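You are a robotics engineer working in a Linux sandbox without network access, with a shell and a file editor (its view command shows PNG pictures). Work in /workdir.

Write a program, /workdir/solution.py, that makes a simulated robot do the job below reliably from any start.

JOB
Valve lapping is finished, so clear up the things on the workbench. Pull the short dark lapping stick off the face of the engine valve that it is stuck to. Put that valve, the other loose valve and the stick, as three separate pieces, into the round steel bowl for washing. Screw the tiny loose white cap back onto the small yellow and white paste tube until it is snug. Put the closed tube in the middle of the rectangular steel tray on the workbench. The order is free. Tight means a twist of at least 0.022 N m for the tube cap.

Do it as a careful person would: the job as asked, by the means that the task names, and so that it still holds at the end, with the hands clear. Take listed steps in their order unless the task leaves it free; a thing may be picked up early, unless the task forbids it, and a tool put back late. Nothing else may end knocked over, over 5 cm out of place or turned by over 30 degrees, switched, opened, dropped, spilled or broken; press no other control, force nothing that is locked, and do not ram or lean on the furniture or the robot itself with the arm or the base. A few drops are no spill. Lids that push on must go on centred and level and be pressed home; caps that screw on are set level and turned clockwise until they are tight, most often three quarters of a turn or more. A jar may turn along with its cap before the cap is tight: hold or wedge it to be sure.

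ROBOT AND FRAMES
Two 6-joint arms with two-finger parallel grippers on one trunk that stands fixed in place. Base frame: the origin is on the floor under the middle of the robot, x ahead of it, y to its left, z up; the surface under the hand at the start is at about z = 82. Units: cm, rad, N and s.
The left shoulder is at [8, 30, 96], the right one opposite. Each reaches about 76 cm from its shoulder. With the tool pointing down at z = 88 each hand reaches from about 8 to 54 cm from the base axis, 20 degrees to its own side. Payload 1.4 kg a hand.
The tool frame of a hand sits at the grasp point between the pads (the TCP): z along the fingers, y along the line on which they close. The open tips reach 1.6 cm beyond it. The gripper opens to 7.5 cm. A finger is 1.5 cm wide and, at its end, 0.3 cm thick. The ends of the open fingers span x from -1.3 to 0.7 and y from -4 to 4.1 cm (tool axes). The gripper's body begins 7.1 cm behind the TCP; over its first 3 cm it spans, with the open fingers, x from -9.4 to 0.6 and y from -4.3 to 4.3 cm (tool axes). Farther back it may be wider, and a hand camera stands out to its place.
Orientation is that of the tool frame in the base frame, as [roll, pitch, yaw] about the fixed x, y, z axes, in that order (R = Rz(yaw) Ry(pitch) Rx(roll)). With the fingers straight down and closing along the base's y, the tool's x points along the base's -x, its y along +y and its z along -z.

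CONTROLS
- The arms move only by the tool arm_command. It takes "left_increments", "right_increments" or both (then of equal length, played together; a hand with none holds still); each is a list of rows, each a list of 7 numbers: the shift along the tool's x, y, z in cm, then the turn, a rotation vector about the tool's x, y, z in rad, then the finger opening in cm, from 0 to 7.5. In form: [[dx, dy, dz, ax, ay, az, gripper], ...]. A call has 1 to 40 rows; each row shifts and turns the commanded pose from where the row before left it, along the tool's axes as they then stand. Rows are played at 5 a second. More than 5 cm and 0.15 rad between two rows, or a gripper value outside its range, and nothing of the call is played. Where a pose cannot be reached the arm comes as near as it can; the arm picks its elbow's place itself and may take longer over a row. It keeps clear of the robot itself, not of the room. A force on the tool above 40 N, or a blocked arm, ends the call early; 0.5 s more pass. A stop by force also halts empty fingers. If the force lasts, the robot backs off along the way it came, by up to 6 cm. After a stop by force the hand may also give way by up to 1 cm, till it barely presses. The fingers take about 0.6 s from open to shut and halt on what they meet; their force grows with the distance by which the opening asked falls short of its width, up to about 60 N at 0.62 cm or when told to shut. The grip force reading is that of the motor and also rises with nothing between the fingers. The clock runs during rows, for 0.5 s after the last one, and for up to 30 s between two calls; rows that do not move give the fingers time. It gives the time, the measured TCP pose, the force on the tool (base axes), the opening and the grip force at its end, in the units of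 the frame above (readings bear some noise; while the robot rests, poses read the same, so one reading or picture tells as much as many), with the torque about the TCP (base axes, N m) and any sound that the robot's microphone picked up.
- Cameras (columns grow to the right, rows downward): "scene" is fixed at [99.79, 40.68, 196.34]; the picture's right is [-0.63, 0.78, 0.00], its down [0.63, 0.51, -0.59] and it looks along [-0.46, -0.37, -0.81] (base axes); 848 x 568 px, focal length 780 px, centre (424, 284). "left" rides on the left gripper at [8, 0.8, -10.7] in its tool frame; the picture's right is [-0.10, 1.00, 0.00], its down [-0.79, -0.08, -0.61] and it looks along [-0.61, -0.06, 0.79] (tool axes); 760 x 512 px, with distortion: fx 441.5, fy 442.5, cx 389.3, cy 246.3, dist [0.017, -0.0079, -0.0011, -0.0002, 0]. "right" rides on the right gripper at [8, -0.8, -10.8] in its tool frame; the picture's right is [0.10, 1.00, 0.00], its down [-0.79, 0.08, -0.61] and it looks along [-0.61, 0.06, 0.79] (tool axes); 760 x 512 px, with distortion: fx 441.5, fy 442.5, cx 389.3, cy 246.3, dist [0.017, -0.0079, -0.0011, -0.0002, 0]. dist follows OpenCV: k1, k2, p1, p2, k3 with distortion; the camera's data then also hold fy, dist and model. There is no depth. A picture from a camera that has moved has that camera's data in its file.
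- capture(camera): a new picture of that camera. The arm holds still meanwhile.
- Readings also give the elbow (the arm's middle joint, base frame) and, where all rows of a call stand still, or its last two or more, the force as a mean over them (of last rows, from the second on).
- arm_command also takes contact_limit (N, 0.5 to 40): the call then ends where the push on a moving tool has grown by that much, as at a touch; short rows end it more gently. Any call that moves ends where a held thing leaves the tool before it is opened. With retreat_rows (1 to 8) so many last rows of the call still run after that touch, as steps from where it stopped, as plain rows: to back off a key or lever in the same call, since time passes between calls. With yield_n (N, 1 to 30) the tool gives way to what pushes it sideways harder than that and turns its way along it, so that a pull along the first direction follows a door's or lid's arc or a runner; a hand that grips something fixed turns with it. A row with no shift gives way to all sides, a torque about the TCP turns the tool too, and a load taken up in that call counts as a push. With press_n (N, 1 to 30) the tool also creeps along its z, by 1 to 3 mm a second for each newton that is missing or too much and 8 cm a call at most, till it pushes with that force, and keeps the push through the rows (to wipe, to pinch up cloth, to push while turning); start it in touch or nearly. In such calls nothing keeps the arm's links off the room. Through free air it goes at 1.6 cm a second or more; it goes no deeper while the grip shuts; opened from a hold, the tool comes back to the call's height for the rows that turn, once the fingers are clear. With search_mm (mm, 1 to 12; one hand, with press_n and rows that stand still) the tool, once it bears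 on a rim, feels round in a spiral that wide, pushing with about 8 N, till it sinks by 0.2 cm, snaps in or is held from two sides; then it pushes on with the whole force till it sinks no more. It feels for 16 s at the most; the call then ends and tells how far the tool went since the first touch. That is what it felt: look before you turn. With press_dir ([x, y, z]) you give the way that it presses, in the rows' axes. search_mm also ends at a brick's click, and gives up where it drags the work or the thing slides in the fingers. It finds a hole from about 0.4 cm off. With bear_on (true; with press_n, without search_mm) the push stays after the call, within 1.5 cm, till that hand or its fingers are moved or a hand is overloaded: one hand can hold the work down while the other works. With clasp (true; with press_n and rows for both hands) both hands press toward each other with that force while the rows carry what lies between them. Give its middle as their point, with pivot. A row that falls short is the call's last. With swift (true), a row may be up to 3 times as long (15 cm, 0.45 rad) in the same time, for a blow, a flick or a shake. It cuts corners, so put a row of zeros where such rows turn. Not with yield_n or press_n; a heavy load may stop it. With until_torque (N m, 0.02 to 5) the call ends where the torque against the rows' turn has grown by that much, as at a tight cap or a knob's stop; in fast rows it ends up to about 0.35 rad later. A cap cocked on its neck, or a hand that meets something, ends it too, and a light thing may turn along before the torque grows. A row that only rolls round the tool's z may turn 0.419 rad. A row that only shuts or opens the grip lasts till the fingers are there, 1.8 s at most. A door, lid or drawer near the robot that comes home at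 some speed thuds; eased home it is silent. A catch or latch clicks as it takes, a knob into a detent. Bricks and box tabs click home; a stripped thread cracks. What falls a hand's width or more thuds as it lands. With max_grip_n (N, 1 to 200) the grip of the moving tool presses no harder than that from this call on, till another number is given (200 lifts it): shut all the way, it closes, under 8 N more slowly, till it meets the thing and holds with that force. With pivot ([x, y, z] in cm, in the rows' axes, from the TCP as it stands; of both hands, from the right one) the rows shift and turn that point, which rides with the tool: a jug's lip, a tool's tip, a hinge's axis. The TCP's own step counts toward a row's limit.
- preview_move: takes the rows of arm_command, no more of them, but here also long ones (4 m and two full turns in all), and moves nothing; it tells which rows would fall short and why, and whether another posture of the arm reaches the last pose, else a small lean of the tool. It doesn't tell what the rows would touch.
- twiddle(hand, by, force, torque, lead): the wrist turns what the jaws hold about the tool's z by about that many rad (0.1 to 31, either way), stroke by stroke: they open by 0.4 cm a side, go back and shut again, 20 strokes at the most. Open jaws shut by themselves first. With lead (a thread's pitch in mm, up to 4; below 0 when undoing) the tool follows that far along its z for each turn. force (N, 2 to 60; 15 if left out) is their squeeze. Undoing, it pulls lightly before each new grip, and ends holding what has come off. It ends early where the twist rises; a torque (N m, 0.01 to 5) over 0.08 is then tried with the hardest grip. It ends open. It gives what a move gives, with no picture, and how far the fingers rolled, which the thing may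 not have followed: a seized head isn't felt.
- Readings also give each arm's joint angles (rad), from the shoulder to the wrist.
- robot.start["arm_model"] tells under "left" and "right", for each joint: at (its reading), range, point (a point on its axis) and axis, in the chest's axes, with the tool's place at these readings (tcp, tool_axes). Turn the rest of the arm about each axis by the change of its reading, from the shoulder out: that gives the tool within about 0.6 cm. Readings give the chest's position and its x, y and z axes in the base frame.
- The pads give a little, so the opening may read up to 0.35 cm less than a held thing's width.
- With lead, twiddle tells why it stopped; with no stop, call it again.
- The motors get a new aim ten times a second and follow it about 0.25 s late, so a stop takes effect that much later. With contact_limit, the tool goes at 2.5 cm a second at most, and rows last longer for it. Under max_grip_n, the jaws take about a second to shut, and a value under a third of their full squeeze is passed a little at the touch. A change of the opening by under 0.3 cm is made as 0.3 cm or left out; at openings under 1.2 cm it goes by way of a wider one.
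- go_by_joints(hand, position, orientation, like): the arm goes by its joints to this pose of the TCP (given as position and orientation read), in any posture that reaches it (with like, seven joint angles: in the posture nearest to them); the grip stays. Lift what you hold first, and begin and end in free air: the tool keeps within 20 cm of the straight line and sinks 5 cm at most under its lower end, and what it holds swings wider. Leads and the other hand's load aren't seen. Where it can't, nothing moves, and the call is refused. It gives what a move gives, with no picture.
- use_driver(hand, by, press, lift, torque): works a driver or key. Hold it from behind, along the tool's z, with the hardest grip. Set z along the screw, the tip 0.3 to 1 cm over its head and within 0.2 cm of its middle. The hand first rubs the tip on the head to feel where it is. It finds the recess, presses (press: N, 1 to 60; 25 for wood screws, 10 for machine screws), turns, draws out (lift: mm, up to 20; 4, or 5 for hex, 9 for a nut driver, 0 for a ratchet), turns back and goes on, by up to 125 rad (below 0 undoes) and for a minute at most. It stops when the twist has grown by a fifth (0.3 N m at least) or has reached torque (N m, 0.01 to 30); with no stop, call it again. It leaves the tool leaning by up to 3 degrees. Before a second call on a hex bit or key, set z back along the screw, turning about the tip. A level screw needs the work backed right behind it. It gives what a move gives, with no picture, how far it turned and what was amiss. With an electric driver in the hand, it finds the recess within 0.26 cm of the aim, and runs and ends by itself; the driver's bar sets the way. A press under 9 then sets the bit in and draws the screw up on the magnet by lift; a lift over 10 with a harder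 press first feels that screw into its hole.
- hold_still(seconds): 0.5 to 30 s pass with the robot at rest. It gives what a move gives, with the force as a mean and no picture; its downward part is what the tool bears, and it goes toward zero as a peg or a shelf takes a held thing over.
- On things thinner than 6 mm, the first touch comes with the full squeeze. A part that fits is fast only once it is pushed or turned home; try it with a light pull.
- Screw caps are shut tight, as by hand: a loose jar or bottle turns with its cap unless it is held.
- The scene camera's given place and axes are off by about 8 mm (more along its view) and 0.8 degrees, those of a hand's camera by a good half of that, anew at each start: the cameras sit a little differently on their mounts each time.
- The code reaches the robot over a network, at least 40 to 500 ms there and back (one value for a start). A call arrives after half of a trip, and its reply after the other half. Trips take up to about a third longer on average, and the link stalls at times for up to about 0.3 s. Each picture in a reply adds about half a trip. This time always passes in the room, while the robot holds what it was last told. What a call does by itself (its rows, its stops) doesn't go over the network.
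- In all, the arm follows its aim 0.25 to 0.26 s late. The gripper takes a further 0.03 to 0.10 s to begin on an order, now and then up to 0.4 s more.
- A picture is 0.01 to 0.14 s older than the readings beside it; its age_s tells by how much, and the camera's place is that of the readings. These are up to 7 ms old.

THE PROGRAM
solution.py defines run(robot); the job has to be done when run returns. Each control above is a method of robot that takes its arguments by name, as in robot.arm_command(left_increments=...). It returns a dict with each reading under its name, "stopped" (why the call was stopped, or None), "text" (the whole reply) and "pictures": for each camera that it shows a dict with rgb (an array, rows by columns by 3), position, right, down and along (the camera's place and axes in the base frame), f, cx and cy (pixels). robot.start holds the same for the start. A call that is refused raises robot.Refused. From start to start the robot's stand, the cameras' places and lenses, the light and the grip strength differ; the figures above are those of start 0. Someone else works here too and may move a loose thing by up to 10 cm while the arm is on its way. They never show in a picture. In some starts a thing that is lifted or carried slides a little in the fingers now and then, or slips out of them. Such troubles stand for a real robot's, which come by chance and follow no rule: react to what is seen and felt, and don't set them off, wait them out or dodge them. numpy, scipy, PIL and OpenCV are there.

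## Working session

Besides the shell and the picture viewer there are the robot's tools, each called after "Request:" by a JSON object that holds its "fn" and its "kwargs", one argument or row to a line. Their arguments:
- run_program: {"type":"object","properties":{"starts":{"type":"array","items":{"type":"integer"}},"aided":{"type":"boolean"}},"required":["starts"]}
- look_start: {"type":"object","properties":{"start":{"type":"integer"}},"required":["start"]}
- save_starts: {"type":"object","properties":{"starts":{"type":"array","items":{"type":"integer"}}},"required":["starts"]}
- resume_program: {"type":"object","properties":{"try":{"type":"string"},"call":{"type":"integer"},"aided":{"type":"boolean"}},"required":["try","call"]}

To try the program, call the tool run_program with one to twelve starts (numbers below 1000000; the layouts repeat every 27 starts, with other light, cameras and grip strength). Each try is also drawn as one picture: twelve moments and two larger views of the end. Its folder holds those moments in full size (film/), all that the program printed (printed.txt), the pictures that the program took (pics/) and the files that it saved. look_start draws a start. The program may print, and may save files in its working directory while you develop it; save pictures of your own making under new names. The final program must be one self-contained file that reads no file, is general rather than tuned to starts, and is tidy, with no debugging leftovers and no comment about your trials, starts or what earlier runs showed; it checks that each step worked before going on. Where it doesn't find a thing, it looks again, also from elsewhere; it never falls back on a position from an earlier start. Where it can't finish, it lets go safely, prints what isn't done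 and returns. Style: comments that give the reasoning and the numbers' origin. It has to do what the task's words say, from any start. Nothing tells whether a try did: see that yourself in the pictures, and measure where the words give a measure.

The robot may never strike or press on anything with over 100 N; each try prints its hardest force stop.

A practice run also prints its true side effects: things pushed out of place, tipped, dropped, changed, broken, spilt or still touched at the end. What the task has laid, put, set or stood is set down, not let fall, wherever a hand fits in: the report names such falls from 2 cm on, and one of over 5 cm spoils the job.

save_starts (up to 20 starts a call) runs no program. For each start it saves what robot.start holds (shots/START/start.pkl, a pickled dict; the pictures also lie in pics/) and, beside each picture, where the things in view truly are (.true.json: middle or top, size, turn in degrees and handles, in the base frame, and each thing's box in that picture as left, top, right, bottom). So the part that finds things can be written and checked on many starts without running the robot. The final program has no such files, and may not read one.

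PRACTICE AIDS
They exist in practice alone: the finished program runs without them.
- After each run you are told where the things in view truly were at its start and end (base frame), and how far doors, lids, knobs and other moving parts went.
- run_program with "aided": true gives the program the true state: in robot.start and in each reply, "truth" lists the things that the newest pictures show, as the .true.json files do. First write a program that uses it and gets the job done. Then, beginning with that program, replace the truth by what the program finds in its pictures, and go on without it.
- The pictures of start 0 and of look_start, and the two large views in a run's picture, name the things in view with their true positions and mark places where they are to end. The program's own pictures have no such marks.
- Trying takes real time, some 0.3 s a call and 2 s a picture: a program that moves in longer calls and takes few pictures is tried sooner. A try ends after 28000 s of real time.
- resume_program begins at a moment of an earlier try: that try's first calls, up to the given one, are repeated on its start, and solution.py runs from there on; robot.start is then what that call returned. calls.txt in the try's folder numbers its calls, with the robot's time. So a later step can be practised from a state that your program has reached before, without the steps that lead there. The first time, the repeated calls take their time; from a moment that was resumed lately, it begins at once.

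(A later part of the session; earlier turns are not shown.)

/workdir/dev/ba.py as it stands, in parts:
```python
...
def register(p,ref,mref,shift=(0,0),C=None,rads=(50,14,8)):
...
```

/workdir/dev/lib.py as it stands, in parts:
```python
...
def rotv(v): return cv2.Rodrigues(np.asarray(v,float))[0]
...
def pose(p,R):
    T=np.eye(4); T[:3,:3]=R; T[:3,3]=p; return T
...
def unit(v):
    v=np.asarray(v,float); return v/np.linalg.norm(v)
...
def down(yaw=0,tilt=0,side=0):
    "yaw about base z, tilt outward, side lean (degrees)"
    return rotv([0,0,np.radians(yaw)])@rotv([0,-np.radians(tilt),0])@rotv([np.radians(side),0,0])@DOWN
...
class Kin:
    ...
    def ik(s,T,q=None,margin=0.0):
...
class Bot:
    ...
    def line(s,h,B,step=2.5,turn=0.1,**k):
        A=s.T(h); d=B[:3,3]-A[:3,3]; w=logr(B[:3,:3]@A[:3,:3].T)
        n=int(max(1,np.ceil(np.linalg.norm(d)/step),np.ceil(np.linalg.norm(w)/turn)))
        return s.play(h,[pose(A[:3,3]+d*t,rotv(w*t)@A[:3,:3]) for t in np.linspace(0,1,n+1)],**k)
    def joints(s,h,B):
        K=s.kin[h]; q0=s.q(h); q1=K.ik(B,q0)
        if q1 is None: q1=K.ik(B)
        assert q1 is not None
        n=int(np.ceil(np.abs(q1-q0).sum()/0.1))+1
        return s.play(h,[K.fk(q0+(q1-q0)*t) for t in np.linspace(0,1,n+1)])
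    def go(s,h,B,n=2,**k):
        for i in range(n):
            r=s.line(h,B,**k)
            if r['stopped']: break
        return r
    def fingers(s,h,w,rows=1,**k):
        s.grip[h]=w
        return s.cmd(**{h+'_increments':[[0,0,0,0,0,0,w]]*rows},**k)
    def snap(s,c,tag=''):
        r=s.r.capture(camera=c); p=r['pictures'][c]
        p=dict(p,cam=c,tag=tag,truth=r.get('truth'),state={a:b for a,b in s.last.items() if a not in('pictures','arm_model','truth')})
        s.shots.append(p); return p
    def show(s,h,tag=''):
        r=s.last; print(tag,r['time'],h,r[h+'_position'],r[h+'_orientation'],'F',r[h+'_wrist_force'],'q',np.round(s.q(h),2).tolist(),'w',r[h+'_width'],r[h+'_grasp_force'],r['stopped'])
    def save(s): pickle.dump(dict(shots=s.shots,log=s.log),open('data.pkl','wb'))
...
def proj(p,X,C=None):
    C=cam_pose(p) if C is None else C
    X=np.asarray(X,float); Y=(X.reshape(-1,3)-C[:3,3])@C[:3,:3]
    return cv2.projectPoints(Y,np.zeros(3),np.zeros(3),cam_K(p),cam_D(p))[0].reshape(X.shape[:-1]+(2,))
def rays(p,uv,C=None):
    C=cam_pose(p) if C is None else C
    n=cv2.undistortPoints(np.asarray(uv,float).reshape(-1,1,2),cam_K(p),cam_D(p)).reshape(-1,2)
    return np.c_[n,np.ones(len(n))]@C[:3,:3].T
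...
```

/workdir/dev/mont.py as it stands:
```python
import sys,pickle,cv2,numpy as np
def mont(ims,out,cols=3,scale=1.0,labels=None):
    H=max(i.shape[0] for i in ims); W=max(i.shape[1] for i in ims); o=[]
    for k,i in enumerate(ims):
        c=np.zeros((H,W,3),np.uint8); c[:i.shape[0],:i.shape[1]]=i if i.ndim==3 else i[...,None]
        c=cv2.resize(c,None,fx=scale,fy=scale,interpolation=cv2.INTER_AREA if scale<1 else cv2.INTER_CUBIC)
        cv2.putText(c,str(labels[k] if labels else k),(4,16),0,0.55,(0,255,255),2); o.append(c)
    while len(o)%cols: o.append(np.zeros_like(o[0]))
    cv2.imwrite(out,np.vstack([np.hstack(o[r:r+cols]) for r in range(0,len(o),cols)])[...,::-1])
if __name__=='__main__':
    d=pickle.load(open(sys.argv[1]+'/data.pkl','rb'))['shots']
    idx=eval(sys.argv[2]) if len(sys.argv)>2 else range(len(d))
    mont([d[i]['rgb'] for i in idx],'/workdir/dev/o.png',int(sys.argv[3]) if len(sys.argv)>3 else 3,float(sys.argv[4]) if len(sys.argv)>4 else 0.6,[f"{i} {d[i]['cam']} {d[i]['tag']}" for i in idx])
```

View /workdir/dev/o.png

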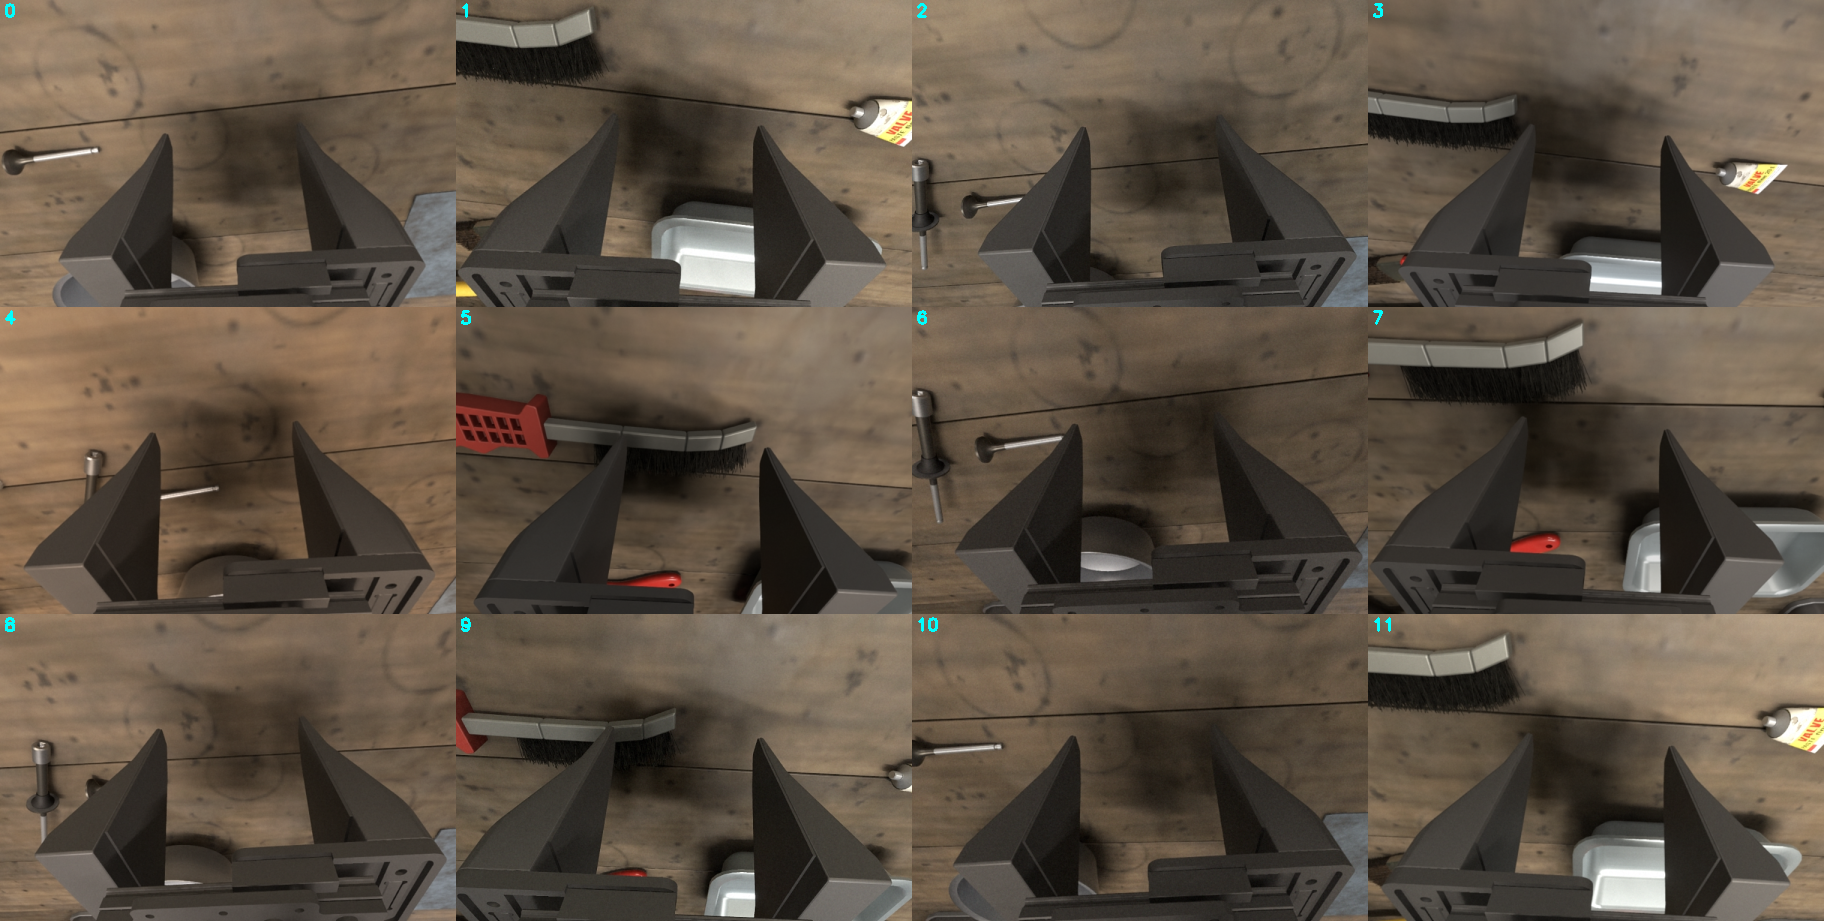

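```bash
cd /workdir
cat > solution.py <<'EOF'
import sys; sys.path.insert(0,'/workdir/dev')
from lib import *
def run(robot):
    b=Bot(robot)
    try:
        for h,y in(('left',30),('right',-25)):
            b.go(h,pose((36,y,100),down(0,0,0)))
            for w in(7.5,6,4.5,3,1.5,0):
                b.fingers(h,w,4); b.show(h); b.snap(h,f'w{b.last[h+"_width"]}')
        # right hand lies sideways, x up; left looks at it
        Rr=np.array([[0,0,1],[1,0,0],[0,1,0.]]).T
        Rr=rotv([np.radians(-15),0,0])@Rr
        b.fingers('right',2,3); b.fingers('left',7.5,3)
        b.joints('right',pose((38,-2,97),Rr)); b.go('right',pose((38,-2,97),Rr)); b.show('right')
        for p,R in [((38,4,104),down(-30,0,-15)),((38,2,102),down(-60,0,0)),((40,2,102),down(0,0,0)),((40,2,102),down(40,0,0))]:
            b.go('left',pose(p,R)); b.show('left'); b.snap('left'); b.snap('right')
        b.fingers('left',1.5,4); b.snap('right'); b.snap('scene')
        b.go('left',pose((40,2,102),down(-20,0,0))); b.snap('right')
    finally: b.save()
EOF
```

```text
(no output)
```

Request:
{"fn": "run_program", "kwargs": {
  "starts": [5]
}}

```text
start 5: the program crashed; ended at 31 s after 30 calls; force stops 0; side effects: none; picture: runs/005_start5/film.png
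truly, at the start (base frame, cm): intake valve middle [46.9, 5.4, 83.5], turned -90.0 degrees; steel wash bowl middle [58.0, 18.0, 85.0], turned -90.0 degrees; exhaust valve middle [42.9, 15.2, 82.6], turned 148.0 degrees; lapping stick middle [40.9, 8.2, 82.9], turned -90.0 degrees; valve paste tube middle [40.0, -16.1, 82.9], turned 90.0 degrees; small steel tray middle [56.0, -22.0, 84.0], turned -90.0 degrees; wire brush middle [37.4, -48.6, 82.8], turned -90.0 degrees; paint brush middle [60.0, -48.0, 82.7], turned -70.0 degrees; tube cap middle [40.0, 0.0, 82.4], turned -90.0 degrees; cotton rag middle [62.8, 57.6, 82.1], its own corners [[52.0, 68.3, 82.2], [52.1, 46.7, 82.2], [73.9, 46.8, 82.1], [73.5, 68.8, 82.2]], 98% lying open
truly, at the end (base frame, cm): intake valve middle [46.9, 5.4, 83.5], turned -90.0 degrees; steel wash bowl middle [58.0, 18.0, 85.0], turned -90.0 degrees; exhaust valve middle [42.9, 15.2, 82.6], turned 148.0 degrees; lapping stick middle [40.9, 8.2, 82.9], turned -90.0 degrees; valve paste tube middle [40.0, -16.1, 82.9], turned 90.0 degrees; small steel tray middle [56.0, -22.0, 84.0], turned -90.0 degrees; wire brush middle [37.4, -48.6, 82.8], turned -90.0 degrees; tube cap middle [40.0, 0.0, 82.4], turned -90.0 degrees; paint brush middle [60.0, -48.0, 82.7], turned -70.0 degrees; cotton rag middle [62.8, 57.6, 82.1], its own corners [[52.0, 68.3, 82.2], [52.1, 46.7, 82.2], [73.9, 46.8, 82.1], [73.5, 68.8, 82.2]], 98% lying open
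 4.0 left [36.05, 29.96, 100.03] [3.14, -0.002, 3.141] F [1.9, 0.6, 0.1] q [0.0, 0.29, 1.42, 1.44, 1.57, 0.0] w 7.49 0.0 None
 5.9 left [36.04, 29.94, 100.04] [3.142, -0.002, 3.141] F [1.1, 0.4, -0.3] q [0.0, 0.29, 1.42, 1.44, 1.57, 0.0] w 6.0 0.1 None
 7.8 left [36.08, 29.99, 100.25] [3.138, 0.008, 3.14] F [3.0, 0.3, 1.3] q [0.0, 0.28, 1.42, 1.44, 1.57, 0.0] w 4.48 0.0 None
 9.7 left [36.0, 29.99, 100.23] [3.14, 0.004, 3.141] F [-1.2, 1.3, -1.8] q [0.0, 0.28, 1.42, 1.44, 1.57, 0.0] w 3.0 0.0 None
 11.6 left [36.01, 29.98, 100.24] [3.136, 0.005, 3.14] F [-1.0, 0.6, -1.9] q [0.0, 0.28, 1.42, 1.44, 1.58, 0.0] w 1.48 0.1 None
 13.5 left [36.05, 29.98, 100.27] [3.136, 0.007, -3.142] F [1.1, 0.2, 0.7] q [0.0, 0.28, 1.42, 1.44, 1.58, 0.0] w 0.0 43.6 None
 18.0 right [35.99, -24.81, 99.99] [-3.142, -0.002, -3.138] F [0.4, 0.4, -1.2] q [0.15, 0.3, 1.4, 1.44, 1.57, 0.15] w 7.49 0.1 None
 19.8 right [35.96, -24.84, 100.01] [3.14, -0.004, -3.138] F [-1.3, 0.1, -2.6] q [0.15, 0.3, 1.4, 1.44, 1.57, 0.15] w 6.0 0.0 None
 21.7 right [36.05, -24.8, 100.13] [3.14, 0.001, -3.14] F [1.7, -1.0, -0.6] q [0.15, 0.3, 1.4, 1.45, 1.57, 0.15] w 4.48 0.2 None
 23.6 right [36.05, -24.81, 100.14] [3.14, 0.001, -3.14] F [2.3, -0.5, 0.7] q [0.15, 0.3, 1.4, 1.45, 1.57, 0.15] w 3.0 0.0 None
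 25.5 right [36.04, -24.8, 100.17] [3.14, 0.002, -3.138] F [1.1, 0.2, 0.4] q [0.15, 0.3, 1.4, 1.45, 1.57, 0.15] w 1.48 0.1 None
 27.4 right [36.05, -24.81, 100.17] [3.14, 0.002, -3.14] F [2.4, 0.4, 0.7] q [0.15, 0.3, 1.4, 1.45, 1.57, 0.15] w 0.0 44.1 None
Traceback (most recent call last):
  File "solution.py", line 14, in run
    b.joints('right',pose((38,-2,97),Rr)); b.go('right',pose((38,-2,97),Rr)); b.show('right')
    ~~~~~~~~^^^^^^^^^^^^^^^^^^^^^^^^^^^^^
  File "/workdir/dev/lib.py", line 71, in joints
    assert q1 is not None
           ^^^^^^^^^^^^^^
AssertionError
```

```bash
cd /workdir; cat > dev/t5.py <<'EOF'
import sys; sys.path.insert(0,'/workdir/dev')
from lib import *
np.set_printoptions(precision=2,suppress=True,linewidth=200)
s=pickle.load(open('shots/5/start.pkl','rb')); KL=Kin(s,'left'); KR=Kin(s,'right')
def mar(K,q): return np.minimum(q-K.lim[:,0],K.lim[:,1]-q).min()
for P in[(30,0,94),(34,0,94),(34,5,94),(38,0,94),(38,5,96)]:
  for a in(15,30):
    for yaw in(-15,0,15,30):
        Rr=rotv([0,0,np.radians(yaw)])@rotv([np.radians(-a),0,0])@np.array([[0,0,1],[1,0,0],[0,1,0.]]).T
        q=KR.ik(pose(P,Rr),np.array([.2,.5,1.4,1.2,0.5,-1.5]))
        if q is None: q=KR.ik(pose(P,Rr),np.array([.2,.5,1.4,1.2,2.6,-1.5]))
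        if q is None: continue
        n=Rr[:,0]; ok=[]
        for az in range(-180,180,30):
            # left camera azimuth about the nozzle axis, 0 = same side as the right camera
            xl=rotv(n*np.radians(az))@(-Rr[:,2]); Rl=np.array([xl,np.cross(-n,xl),-n]).T
            ql=KL.ik(pose(P+n*3,Rl),margin=0.1)
            if ql is not None: ok.append(az)
        print(P,a,yaw,q,round(mar(KR,q),2),ok)
EOF
python3 dev/t5.py; python3 dev/mont.py runs/005_start5 "[0,2,4,5]" 2 1.2
```

```text
(30, 0, 94) 15 30 [0.43 0.67 1.8  0.99 0.28 1.24] 0.24 [-180, -150, -120, -90, -60, 90, 120, 150]
(30, 0, 94) 30 15 [0.46 0.29 2.2  0.33 0.56 1.95] 0.11 [-180, -150, -120, -90, -60, 90, 120, 150]
(30, 0, 94) 30 30 [0.45 0.52 1.83 0.91 0.53 1.43] 0.49 [-180, -150, -120, -90, -60, 90, 120, 150]
(34, 0, 94) 15 15 [0.39 0.5  2.13 0.06 0.29 2.04] 0.02 [-180, -150, -120, -90, -60, 120, 150]
(34, 0, 94) 15 30 [0.39 0.82 1.54 1.24 0.29 1.1 ] 0.26 [-180, -150, -120, -90, -60, 90, 120, 150]
(34, 0, 94) 30 15 [0.41 0.42 2.   0.47 0.54 1.86] 0.2 [-180, -150, -120, -90, -60, -30, 120, 150]
(34, 0, 94) 30 30 [0.41 0.66 1.6  1.08 0.54 1.34] 0.46 [-180, -150, -120, -90, -60, 90, 120, 150]
(34, 5, 94) 15 30 [0.5  0.79 1.56 0.86 0.26 1.49] 0.23 [-180, -150, -120, -90, -60, 90, 120, 150]
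(34, 5, 94) 30 30 [0.52 0.69 1.54 0.92 0.52 1.56] 0.49 [-180, -150, -120, -90, -60, 90, 120, 150]
(38, 0, 94) 15 15 [0.35 0.62 1.9  0.3  0.28 1.91] 0.15 [-180, -150, -120, -90, -60, -30, 120, 150]
(38, 0, 94) 15 30 [0.36 0.99 1.23 1.48 0.31 0.99] 0.06 [-180, -150, -120, -90, -60, 90, 120, 150]
(38, 0, 94) 30 15 [0.37 0.55 1.79 0.62 0.53 1.78] 0.28 [-180, -150, -120, -90, -60, -30, 120, 150]
(38, 0, 94) 30 30 [0.37 0.82 1.33 1.25 0.54 1.27] 0.28 [-180, -150, -120, -90, -60, 90, 120, 150]
(38, 5, 96) 15 30 [0.46 0.93 1.22 1.22 0.27 1.33] 0.23 [-180, -150, -120, -90, -60, 90, 120, 150]
(38, 5, 96) 30 15 [0.48 0.55 1.72 0.51 0.56 1.99] 0.07 [-180, -150, -120, -90, -60, -30, 120, 150]
(38, 5, 96) 30 30 [0.47 0.83 1.22 1.18 0.53 1.47] 0.36 [-180, -150, -120, -90, -60, 90, 120, 150]
```

View /workdir/dev/o.png

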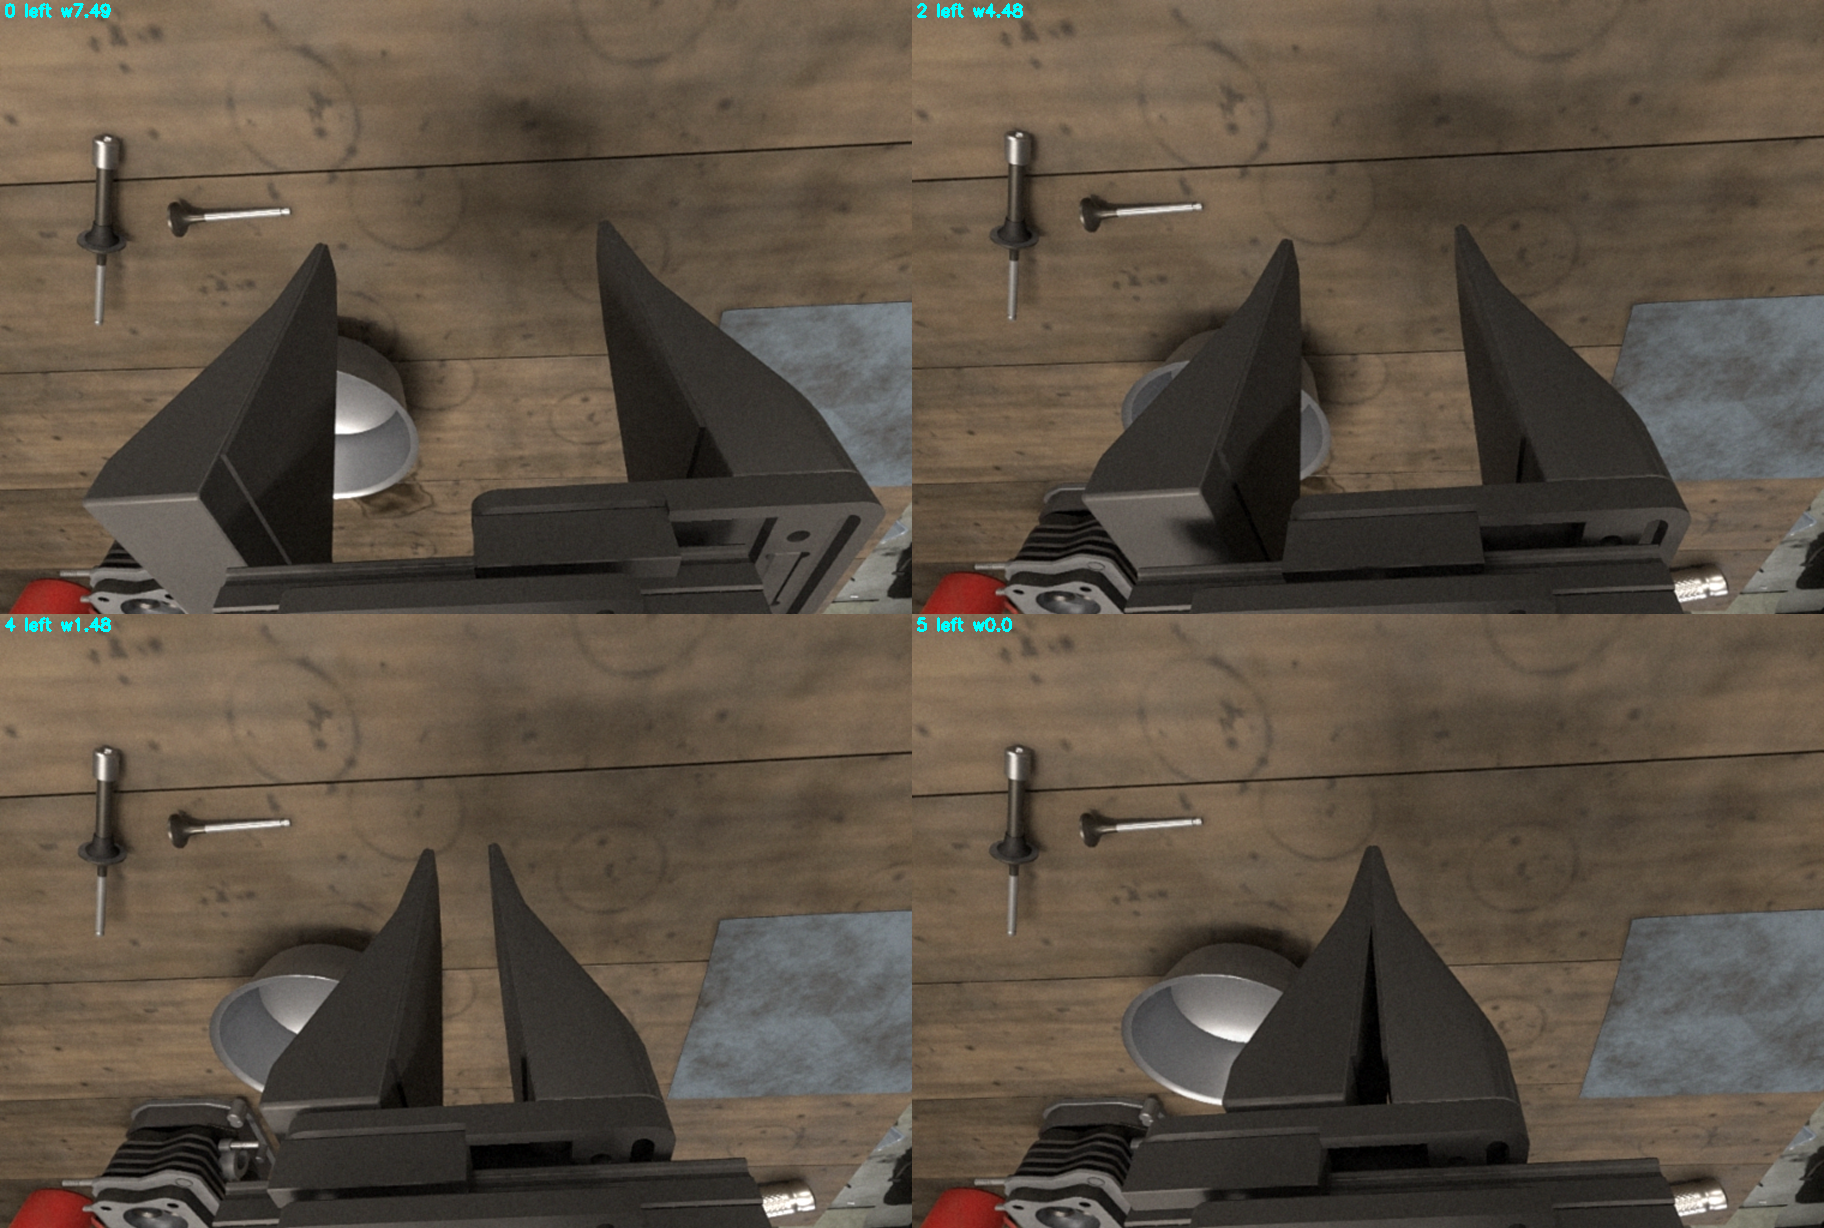

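```bash
cd /workdir; cat >> dev/lib.py <<'EOF'
def sideways(a,yaw): return rotv([0,0,np.radians(yaw)])@rotv([np.radians(-a),0,0])@np.array([[0,0,1],[1,0,0],[0,1,0.]]).T
def over(Rr,az):
    n=Rr[:,0]; xl=rotv(n*np.radians(az))@(-Rr[:,2]); return np.array([xl,np.cross(-n,xl),-n]).T
EOF
cat > solution.py <<'EOF'
import sys; sys.path.insert(0,'/workdir/dev')
from lib import *
def run(robot):
    b=Bot(robot)
    try:
        for h,y in(('left',30),('right',-25)):
            b.go(h,pose((36,y,100),down(0,0,0)))
        Rr=sideways(20,30); P=np.array([34,2,94.]); n=Rr[:,0]
        b.fingers('right',2,3); b.fingers('left',1.5,3)
        b.joints('right',pose(P,Rr)); b.go('right',pose(P,Rr)); b.show('right')
        for d,az in [(7,-150),(5,-120),(5,-90),(4,-60),(3.5,-90),(3.5,-120)]:
            b.go('left',pose(P+n*d,over(Rr,az))); b.show('left'); b.snap('left',f'{d} {az}'); b.snap('right',f'{d} {az}')
        b.snap('scene')
        b.fingers('left',7.5,3)
        b.go('left',pose(P+n*4+over(Rr,-90)[:,0]*0.5,over(Rr,-90))); b.snap('left'); b.snap('right')
    finally: b.save()
EOF
```

```text
(no output)
```

Request:
{"fn": "run_program", "kwargs": {
  "starts": [5],
  "aided": true
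}}

```text
start 5: the program ran to its end; ended at 45 s after 39 calls; force stops 0; side effects: none; picture: runs/006_start5/film.png
truly, at the start (base frame, cm): intake valve middle [46.9, 5.4, 83.5], turned -90.0 degrees; steel wash bowl middle [58.0, 18.0, 85.0], turned -90.0 degrees; exhaust valve middle [42.9, 15.2, 82.6], turned 148.0 degrees; lapping stick middle [40.9, 8.2, 82.9], turned -90.0 degrees; valve paste tube middle [40.0, -16.1, 82.9], turned 90.0 degrees; small steel tray middle [56.0, -22.0, 84.0], turned -90.0 degrees; wire brush middle [37.4, -48.6, 82.8], turned -90.0 degrees; paint brush middle [60.0, -48.0, 82.7], turned -70.0 degrees; tube cap middle [40.0, 0.0, 82.4], turned -90.0 degrees; cotton rag middle [62.8, 57.6, 82.1], its own corners [[52.0, 68.3, 82.2], [52.1, 46.7, 82.2], [73.9, 46.8, 82.1], [73.5, 68.8, 82.2]], 98% lying open
truly, at the end (base frame, cm): intake valve middle [46.9, 5.4, 83.5], turned -90.0 degrees; steel wash bowl middle [58.0, 18.0, 85.0], turned -90.0 degrees; exhaust valve middle [42.9, 15.2, 82.6], turned 148.0 degrees; lapping stick middle [40.9, 8.2, 82.9], turned -90.0 degrees; valve paste tube middle [40.0, -16.1, 82.9], turned 90.0 degrees; small steel tray middle [56.0, -22.0, 84.0], turned -90.0 degrees; tube cap middle [40.0, 0.0, 82.4], turned -90.0 degrees; left workbench drawer middle [44.7, 26.7, 67.0], slid to 0.0 (shut 0.0, open 32.0)
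truly, parts that move: right workbench drawer slides from 0 (shut) to 320 (open) mm: 0 at the start, 0 to 0 on the way, 0 at the end; left workbench drawer slides from 0 (shut) to 320 (open) mm: 0 at the start, 0 to 0 on the way, 0 at the end
 19.0 right [33.74, 1.93, 93.64] [-3.11, -1.225, 2.072] F [-4.3, -0.4, 1.8] q [0.44, 0.77, 1.57, 1.06, 0.36, 1.31] w 1.98 0.1 None
 22.7 left [32.87, 4.01, 100.64] [-2.964, 0.307, 2.644] F [-4.6, 3.2, -3.1] q [0.7, 0.25, 1.44, 1.11, 1.46, 0.19] w 1.48 0.0 None
 26.0 left [33.17, 3.43, 98.34] [-2.839, 0.161, -3.117] F [6.0, -4.7, 2.6] q [0.64, 0.25, 1.56, 1.02, 1.43, 0.66] w 1.48 0.0 None
 29.2 left [33.11, 3.59, 98.72] [-2.794, 0.002, -2.611] F [-2.8, 1.4, -2.8] q [0.6, 0.17, 1.66, 0.99, 1.43, 1.16] w 1.48 0.0 None
 32.5 left [33.24, 3.19, 97.71] [-2.836, -0.175, -2.122] F [0.4, -0.6, 0.3] q [0.6, 0.11, 1.81, 0.91, 1.42, 1.67] w 1.48 0.0 None
 35.8 left [33.49, 3.1, 97.29] [-2.791, 0.0, -2.616] F [-4.9, 3.7, -2.8] q [0.61, 0.2, 1.69, 0.93, 1.42, 1.16] w 1.48 0.0 None
 39.0 left [33.33, 3.02, 97.32] [-2.836, 0.169, -3.114] F [-2.9, 2.0, -0.9] q [0.65, 0.26, 1.59, 0.97, 1.44, 0.67] w 1.48 0.0 None
```

```bash
cd /workdir; python3 dev/mont.py runs/006_start5 "[4,5,6,7,10,11,12,13,14]" 3 0.75
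```

```text
(no output)
```

View /workdir/dev/o.png

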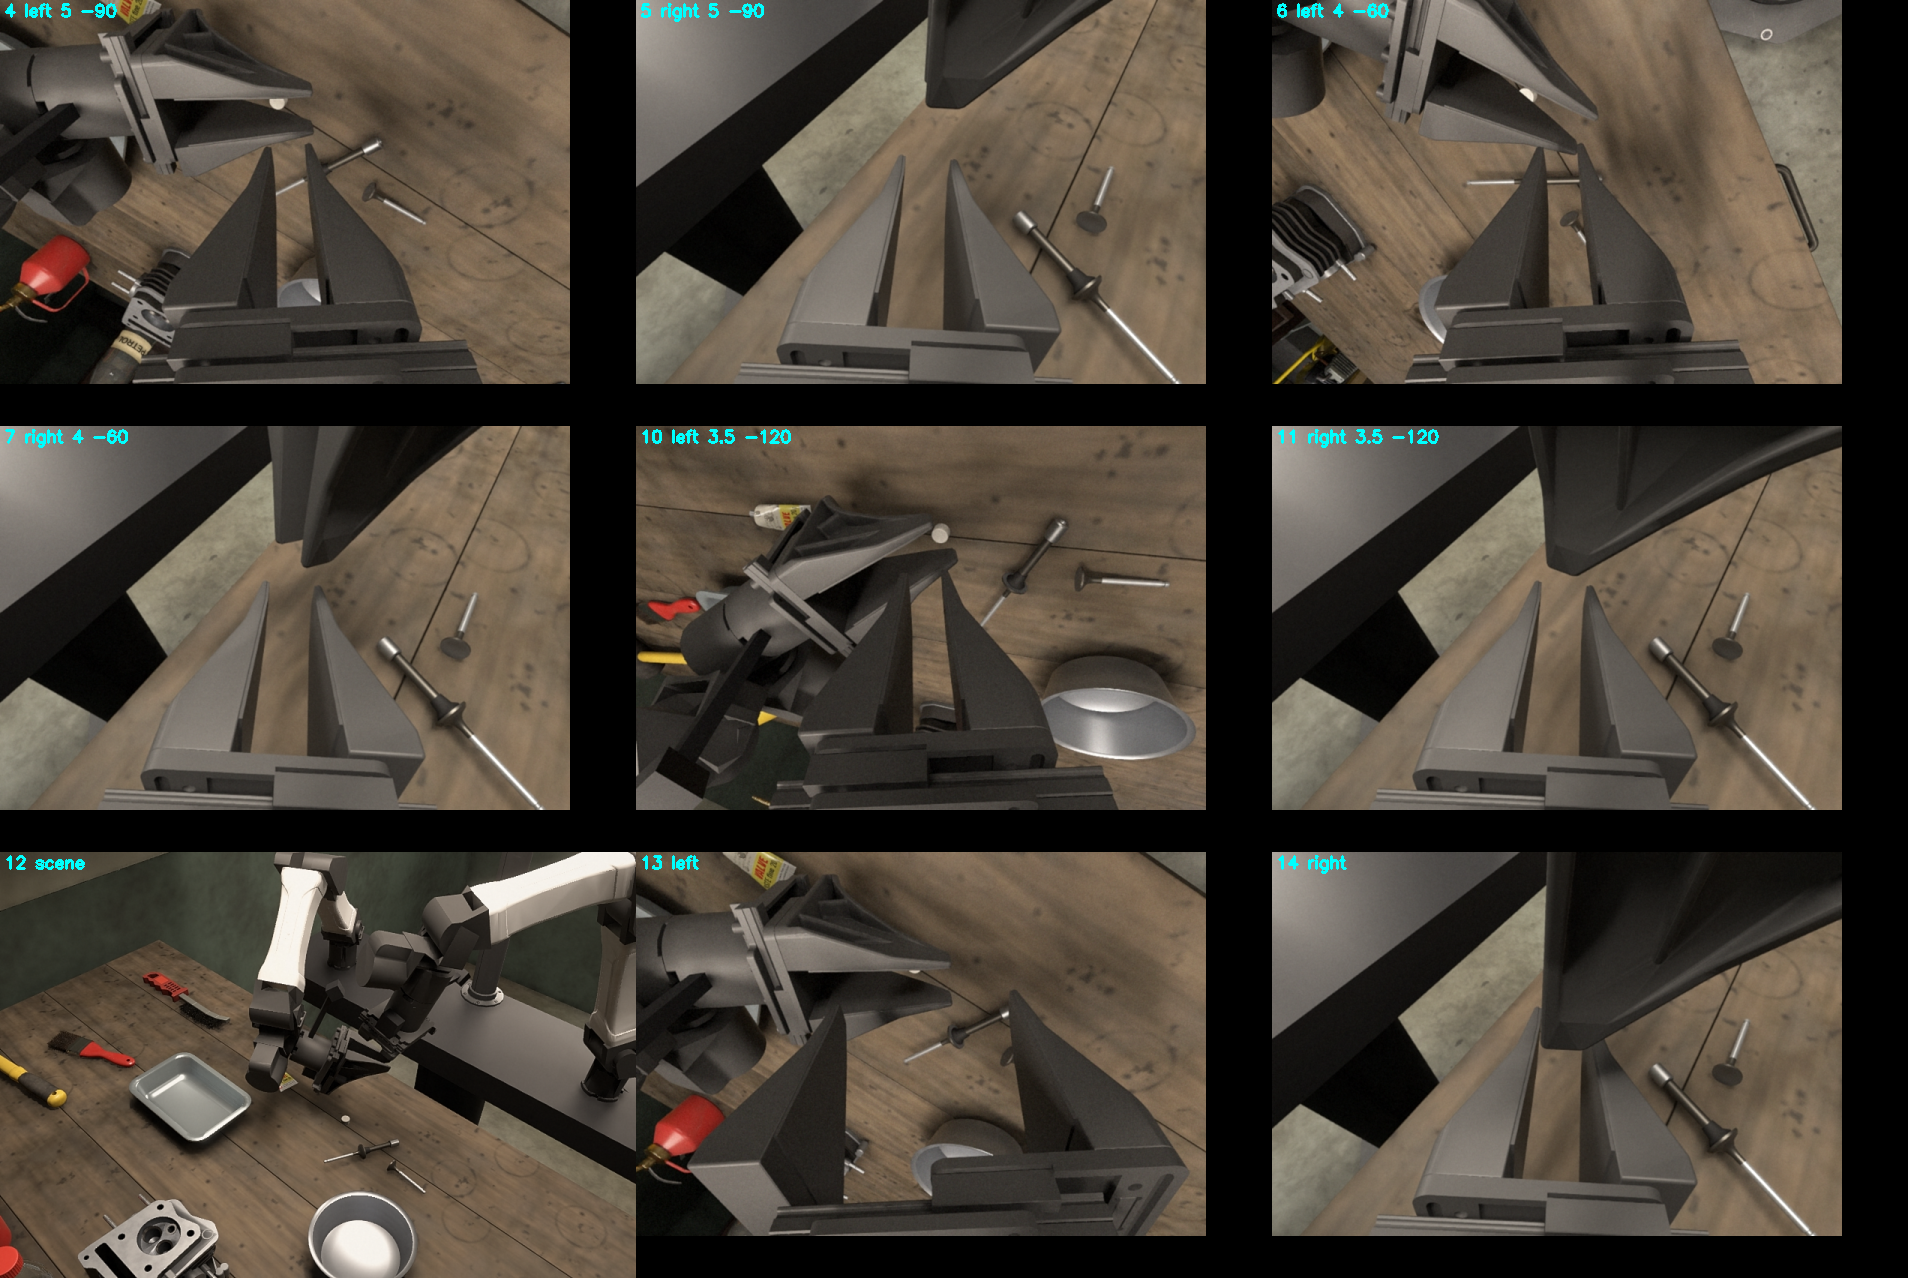

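```bash
cd /workdir; cat > dev/zoom.py <<'EOF'
import cv2,numpy as np
def zoom(rgb,x0,y0,x1,y1,s,gain=1.0,grid=10,pts=None):
    a=np.clip(rgb[y0:y1,x0:x1]*gain,0,255).astype(np.uint8); a=cv2.resize(a,None,fx=s,fy=s,interpolation=cv2.INTER_CUBIC)
    if grid:
        for x in range(-(-x0//grid)*grid,x1,grid):
            u=int((x-x0+.5)*s); cv2.line(a,(u,0),(u,6),(255,255,0),1); cv2.putText(a,str(x),(u-12,30),0,0.35,(255,255,0),1)
            for y in range(-(-y0//grid)*grid,y1,grid): a[int((y-y0+.5)*s),u]=(0,255,255)
        for y in range(-(-y0//grid)*grid,y1,grid):
            v=int((y-y0+.5)*s); cv2.line(a,(0,v),(6,v),(255,255,0),1); cv2.putText(a,str(y),(8,v+4),0,0.35,(255,255,0),1)
    for k,P in enumerate(pts or []):
        for u,v in np.reshape(P,(-1,2)):
            if np.isfinite(u+v) and abs(u)+abs(v)<1e4: cv2.circle(a,(int((u-x0+.5)*s*16),int((v-y0+.5)*s*16)),16,[(0,255,0),(255,0,0),(0,128,255)][k%3],-1,cv2.LINE_AA,4)
    return a
EOF
python3 -c "
import sys; sys.path.insert(0,'dev')
from zoom import *; from mont import mont; import pickle
d=pickle.load(open('runs/005_start5/data.pkl','rb'))['shots']
mont([zoom(d[0]['rgb'],210,175,310,275,6,1.8),zoom(d[0]['rgb'],470,160,570,260,6,1.8),zoom(d[4]['rgb'],325,175,450,275,6,1.8)],'dev/o.png',3)
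"
```

```text
(no output)
```

View /workdir/dev/o.png

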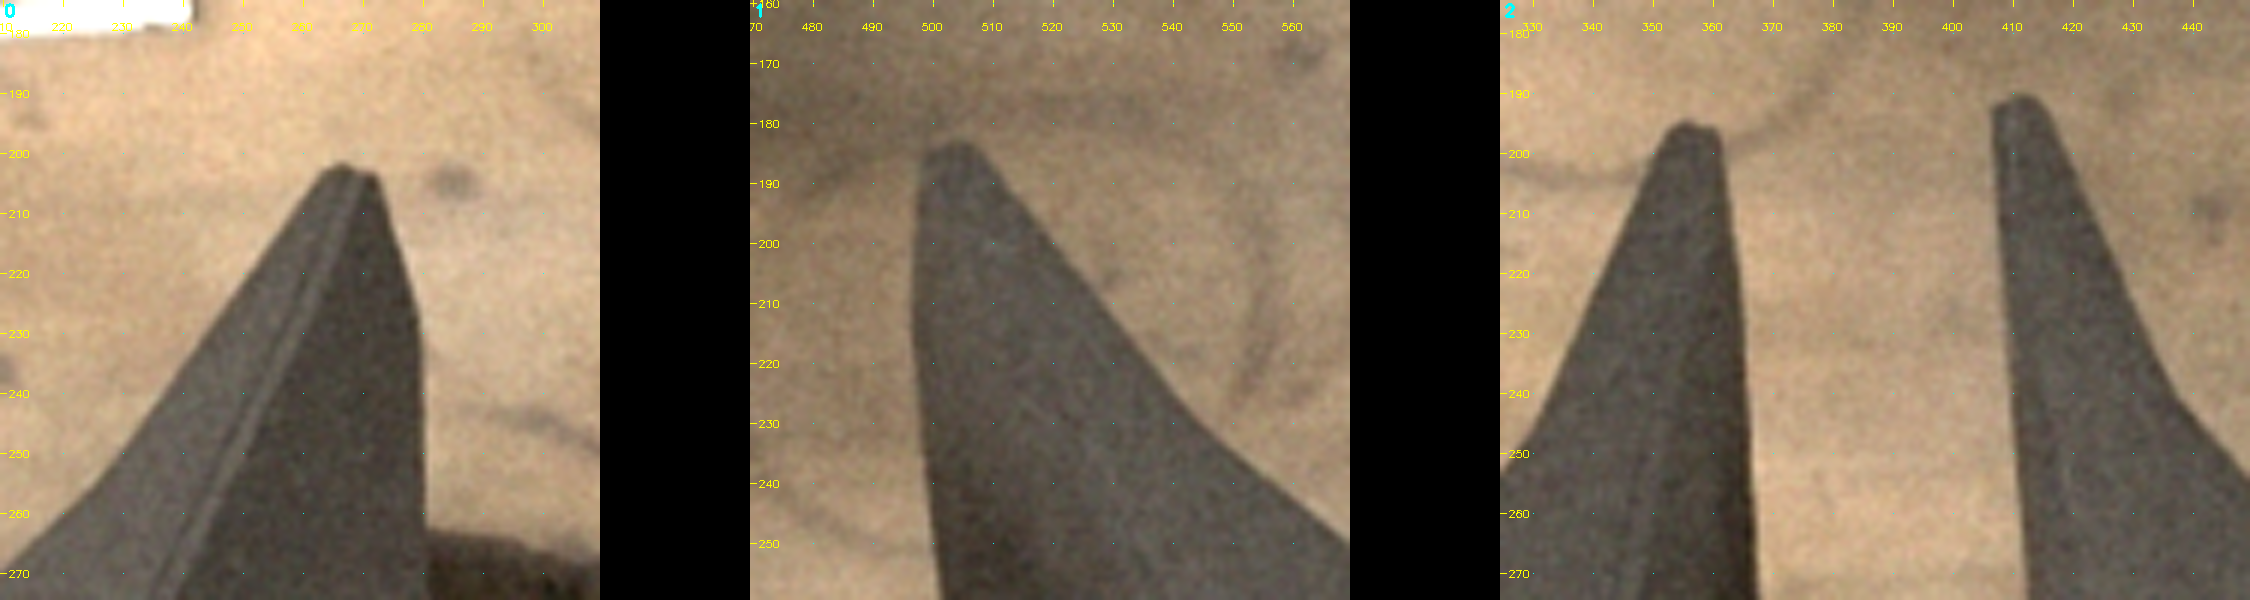

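```bash
cd /workdir; cat > dev/fing.py <<'EOF'
import sys; sys.path.insert(0,'/workdir/dev')
from lib import *
from scipy.optimize import least_squares
from scipy.ndimage import map_coordinates
def chan(p,s=0.8):
    f=np.log(cv2.GaussianBlur(p['rgb'].astype(np.float32),(0,0),s)+10)
    return np.dstack([f.mean(2),2*cv2.GaussianBlur(f[...,0]-f[...,2],(0,0),0.8)])
def samp(im,uv):
    return cv2.remap(im,uv[...,0].astype(np.float32),uv[...,1].astype(np.float32),cv2.INTER_CUBIC,borderMode=cv2.BORDER_REPLICATE)
def nominal(h):
    s=1 if h=='left' else -1
    R=np.array([[-0.098*s,-0.786,-0.610],[0.995,-0.078*s,-0.060*s],[0,-0.613,0.790]])
    return pose([8,0.78*s,-10.8],Rot.from_matrix(R).as_matrix())
def mount(h,x): 
    N=nominal(h); return pose(N[:3,3]+x[:3],rotv(x[3:])@N[:3,:3])
V0=np.array([[.6,0,1.55],[.6,.25,1.6],[.6,.27,1.3],[.6,.6,-.6],[.6,.8,-1.3],[.6,1.9,-4.6],[-.6,0,1.55],[-3.5,0,-3.0],[.6,-2.7,-6.4],[.6,-0.6,-6.4]])
SEG=[(0,1,4,0),(2,3,12,0),(4,5,12,0),(6,7,14,0),(0,6,5,0),(8,9,10,1)]
def outline(V,h,w):
    A=[];B=[];m=1 if h=='left' else -1
    for s in(1,-1):
        W=(V+[0,w/2,0])*[1,s*m,1]
        for a,b,n,one in SEG:
            if one and s<0: continue
            if (a,b)==(0,6) and w<4: continue
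            t=(np.arange(n)[:,None]+.5)/n; A.append(W[a]+(W[b]-W[a])*t); B.append(A[-1]+unit(W[b]-W[a])*0.05)
    return np.vstack(A),np.vstack(B)
def seek(im,uv,nr,rad):
    t=np.arange(-rad-1,rad+1.01,0.5); v=samp(im,uv[:,None]+nr[:,None]*t[None,:,None])
    g=np.linalg.norm(v[:,4:]-v[:,:-4],axis=2); t=t[2:-2]
    k=np.clip(np.argmax(g*np.exp(-0.5*(t/rad)**2),1),1,len(t)-2); i=np.arange(len(k))
    a,b,c=g[i,k-1],g[i,k],g[i,k+1]
    d=t[k]+0.5*np.clip((a-c)/(2*np.minimum(a-2*b+c,-1e-6)),-1,1)
    return uv+nr*d[:,None],np.clip(b/0.25,0,1)*(b>0.05),g,t
def normals(p,A,B,C):
    uv=proj(p,A,C); d=proj(p,B,C)-uv; d/=np.linalg.norm(d,axis=1)[:,None]; return uv,np.c_[-d[:,1],d[:,0]]
def coarse(p,h,w,V):
    im=chan(p,2.0); gx=cv2.Sobel(im,-1,1,0); gy=cv2.Sobel(im,-1,0,1); A,B=outline(V,h,w)
    uv,nr=normals(p,A,B,nominal(h)); N=nominal(h)
    D=np.stack(np.meshgrid(np.arange(-1.2,1.21,.08),np.arange(-1.2,1.21,.08),np.arange(-1.8,1.81,.15)),-1).reshape(-1,3)
    Y=((A-N[:3,3])@N[:3,:3])[None]-D[:,None]; u=Y[...,:2]/Y[...,2:]*p['f']+[p['cx'],p['cy']]
    i=np.clip(np.rint(u[...,1]),0,511).astype(int); j=np.clip(np.rint(u[...,0]),0,759).astype(int)
    g=np.minimum(np.linalg.norm(gx[i,j]*nr[:,:1]+gy[i,j]*nr[:,1:],axis=2),0.5).mean(1)
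    return np.r_[N[:3,:3]@D[g.argmax()],0,0,0]
def fit(p,h,w,V,x,rads=(8,5,3,2)):
    im=chan(p); A,B=outline(V,h,w)
    for rad in rads:
        uv,nr=normals(p,A,B,mount(h,x)); e,wt,_,_=seek(im,uv,nr,rad)
        s=least_squares(lambda x:np.r_[((proj(p,A,mount(h,x))-e)*nr).sum(1)*wt,x[3:]*30],x,loss='cauchy',f_scale=rad/4); x=s.x
    return x,(e,nr,wt),np.median(np.abs(s.fun[:-3]))
if __name__=='__main__':
    np.set_printoptions(precision=2,suppress=True,linewidth=200)
    from zoom import zoom; from mont import mont
    d=pickle.load(open('runs/005_start5/data.pkl','rb'))['shots']
    # tip corner, triangulated in the camera frame
    p=d[0]; C=nominal('left')
    obs=[(-7.49,(271.5,204)),(-1.48,(360.5,196.5)),(7.49,(498.5,185.5)),(1.48,(406.5,192))]
    s=least_squares(lambda x:np.r_[np.ravel([proj(p,[.6,w/2,1.55],mount('left',x))-u for w,u in obs]),x[3:]*10],np.zeros(6)); print(s.x,s.fun); x=s.x
    C=mount('left',x)
    def hitp(uv,ax,val):
        r=rays(p,[uv],C)[0]; return C[:3,3]+r*(val-C[ax,3])/r[ax]
    V=V0.copy()
    for k,uv in{1:(506,183),2:(510,187.5),3:(540,225),4:(550,235),5:(660,322),8:(415,408),9:(520,401)}.items(): V[k]=hitp(uv,0,0.6)-[0,3.745,0]
    for k,uv in{6:(496.5,213),7:(523,390)}.items(): V[k]=hitp(uv,1,3.745)-[0,3.745,0]
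    print(V); pickle.dump((V,x),open('dev/V0.pkl','wb'))
    mont([zoom(d[i]['rgb'],60,160,760,470,1.3,1.6,0,[proj(p,outline(V,'left',w)[0],C)]) for i,w in((0,7.49),(2,4.48),(3,3),(4,1.48))],'dev/o.png',2)
EOF
python3 dev/fing.py
```

```text
[ 0.11  0.04 -0.15 -0.   -0.   -0.01] [-0.13 -0.28  0.6  -0.06  0.09 -0.43 -0.56  0.76 -0.05 -0.   -0.07]
[[ 0.6   0.    1.55]
 [ 0.6   0.26  1.64]
 [ 0.6   0.32  1.34]
 [ 0.6   0.69 -0.79]
 [ 0.6   0.82 -1.28]
 [ 0.6   2.16 -4.55]
 [-0.5   0.    1.57]
 [-3.54  0.   -3.26]
 [ 0.6  -3.1  -6.25]
 [ 0.6  -1.15 -6.22]]
```

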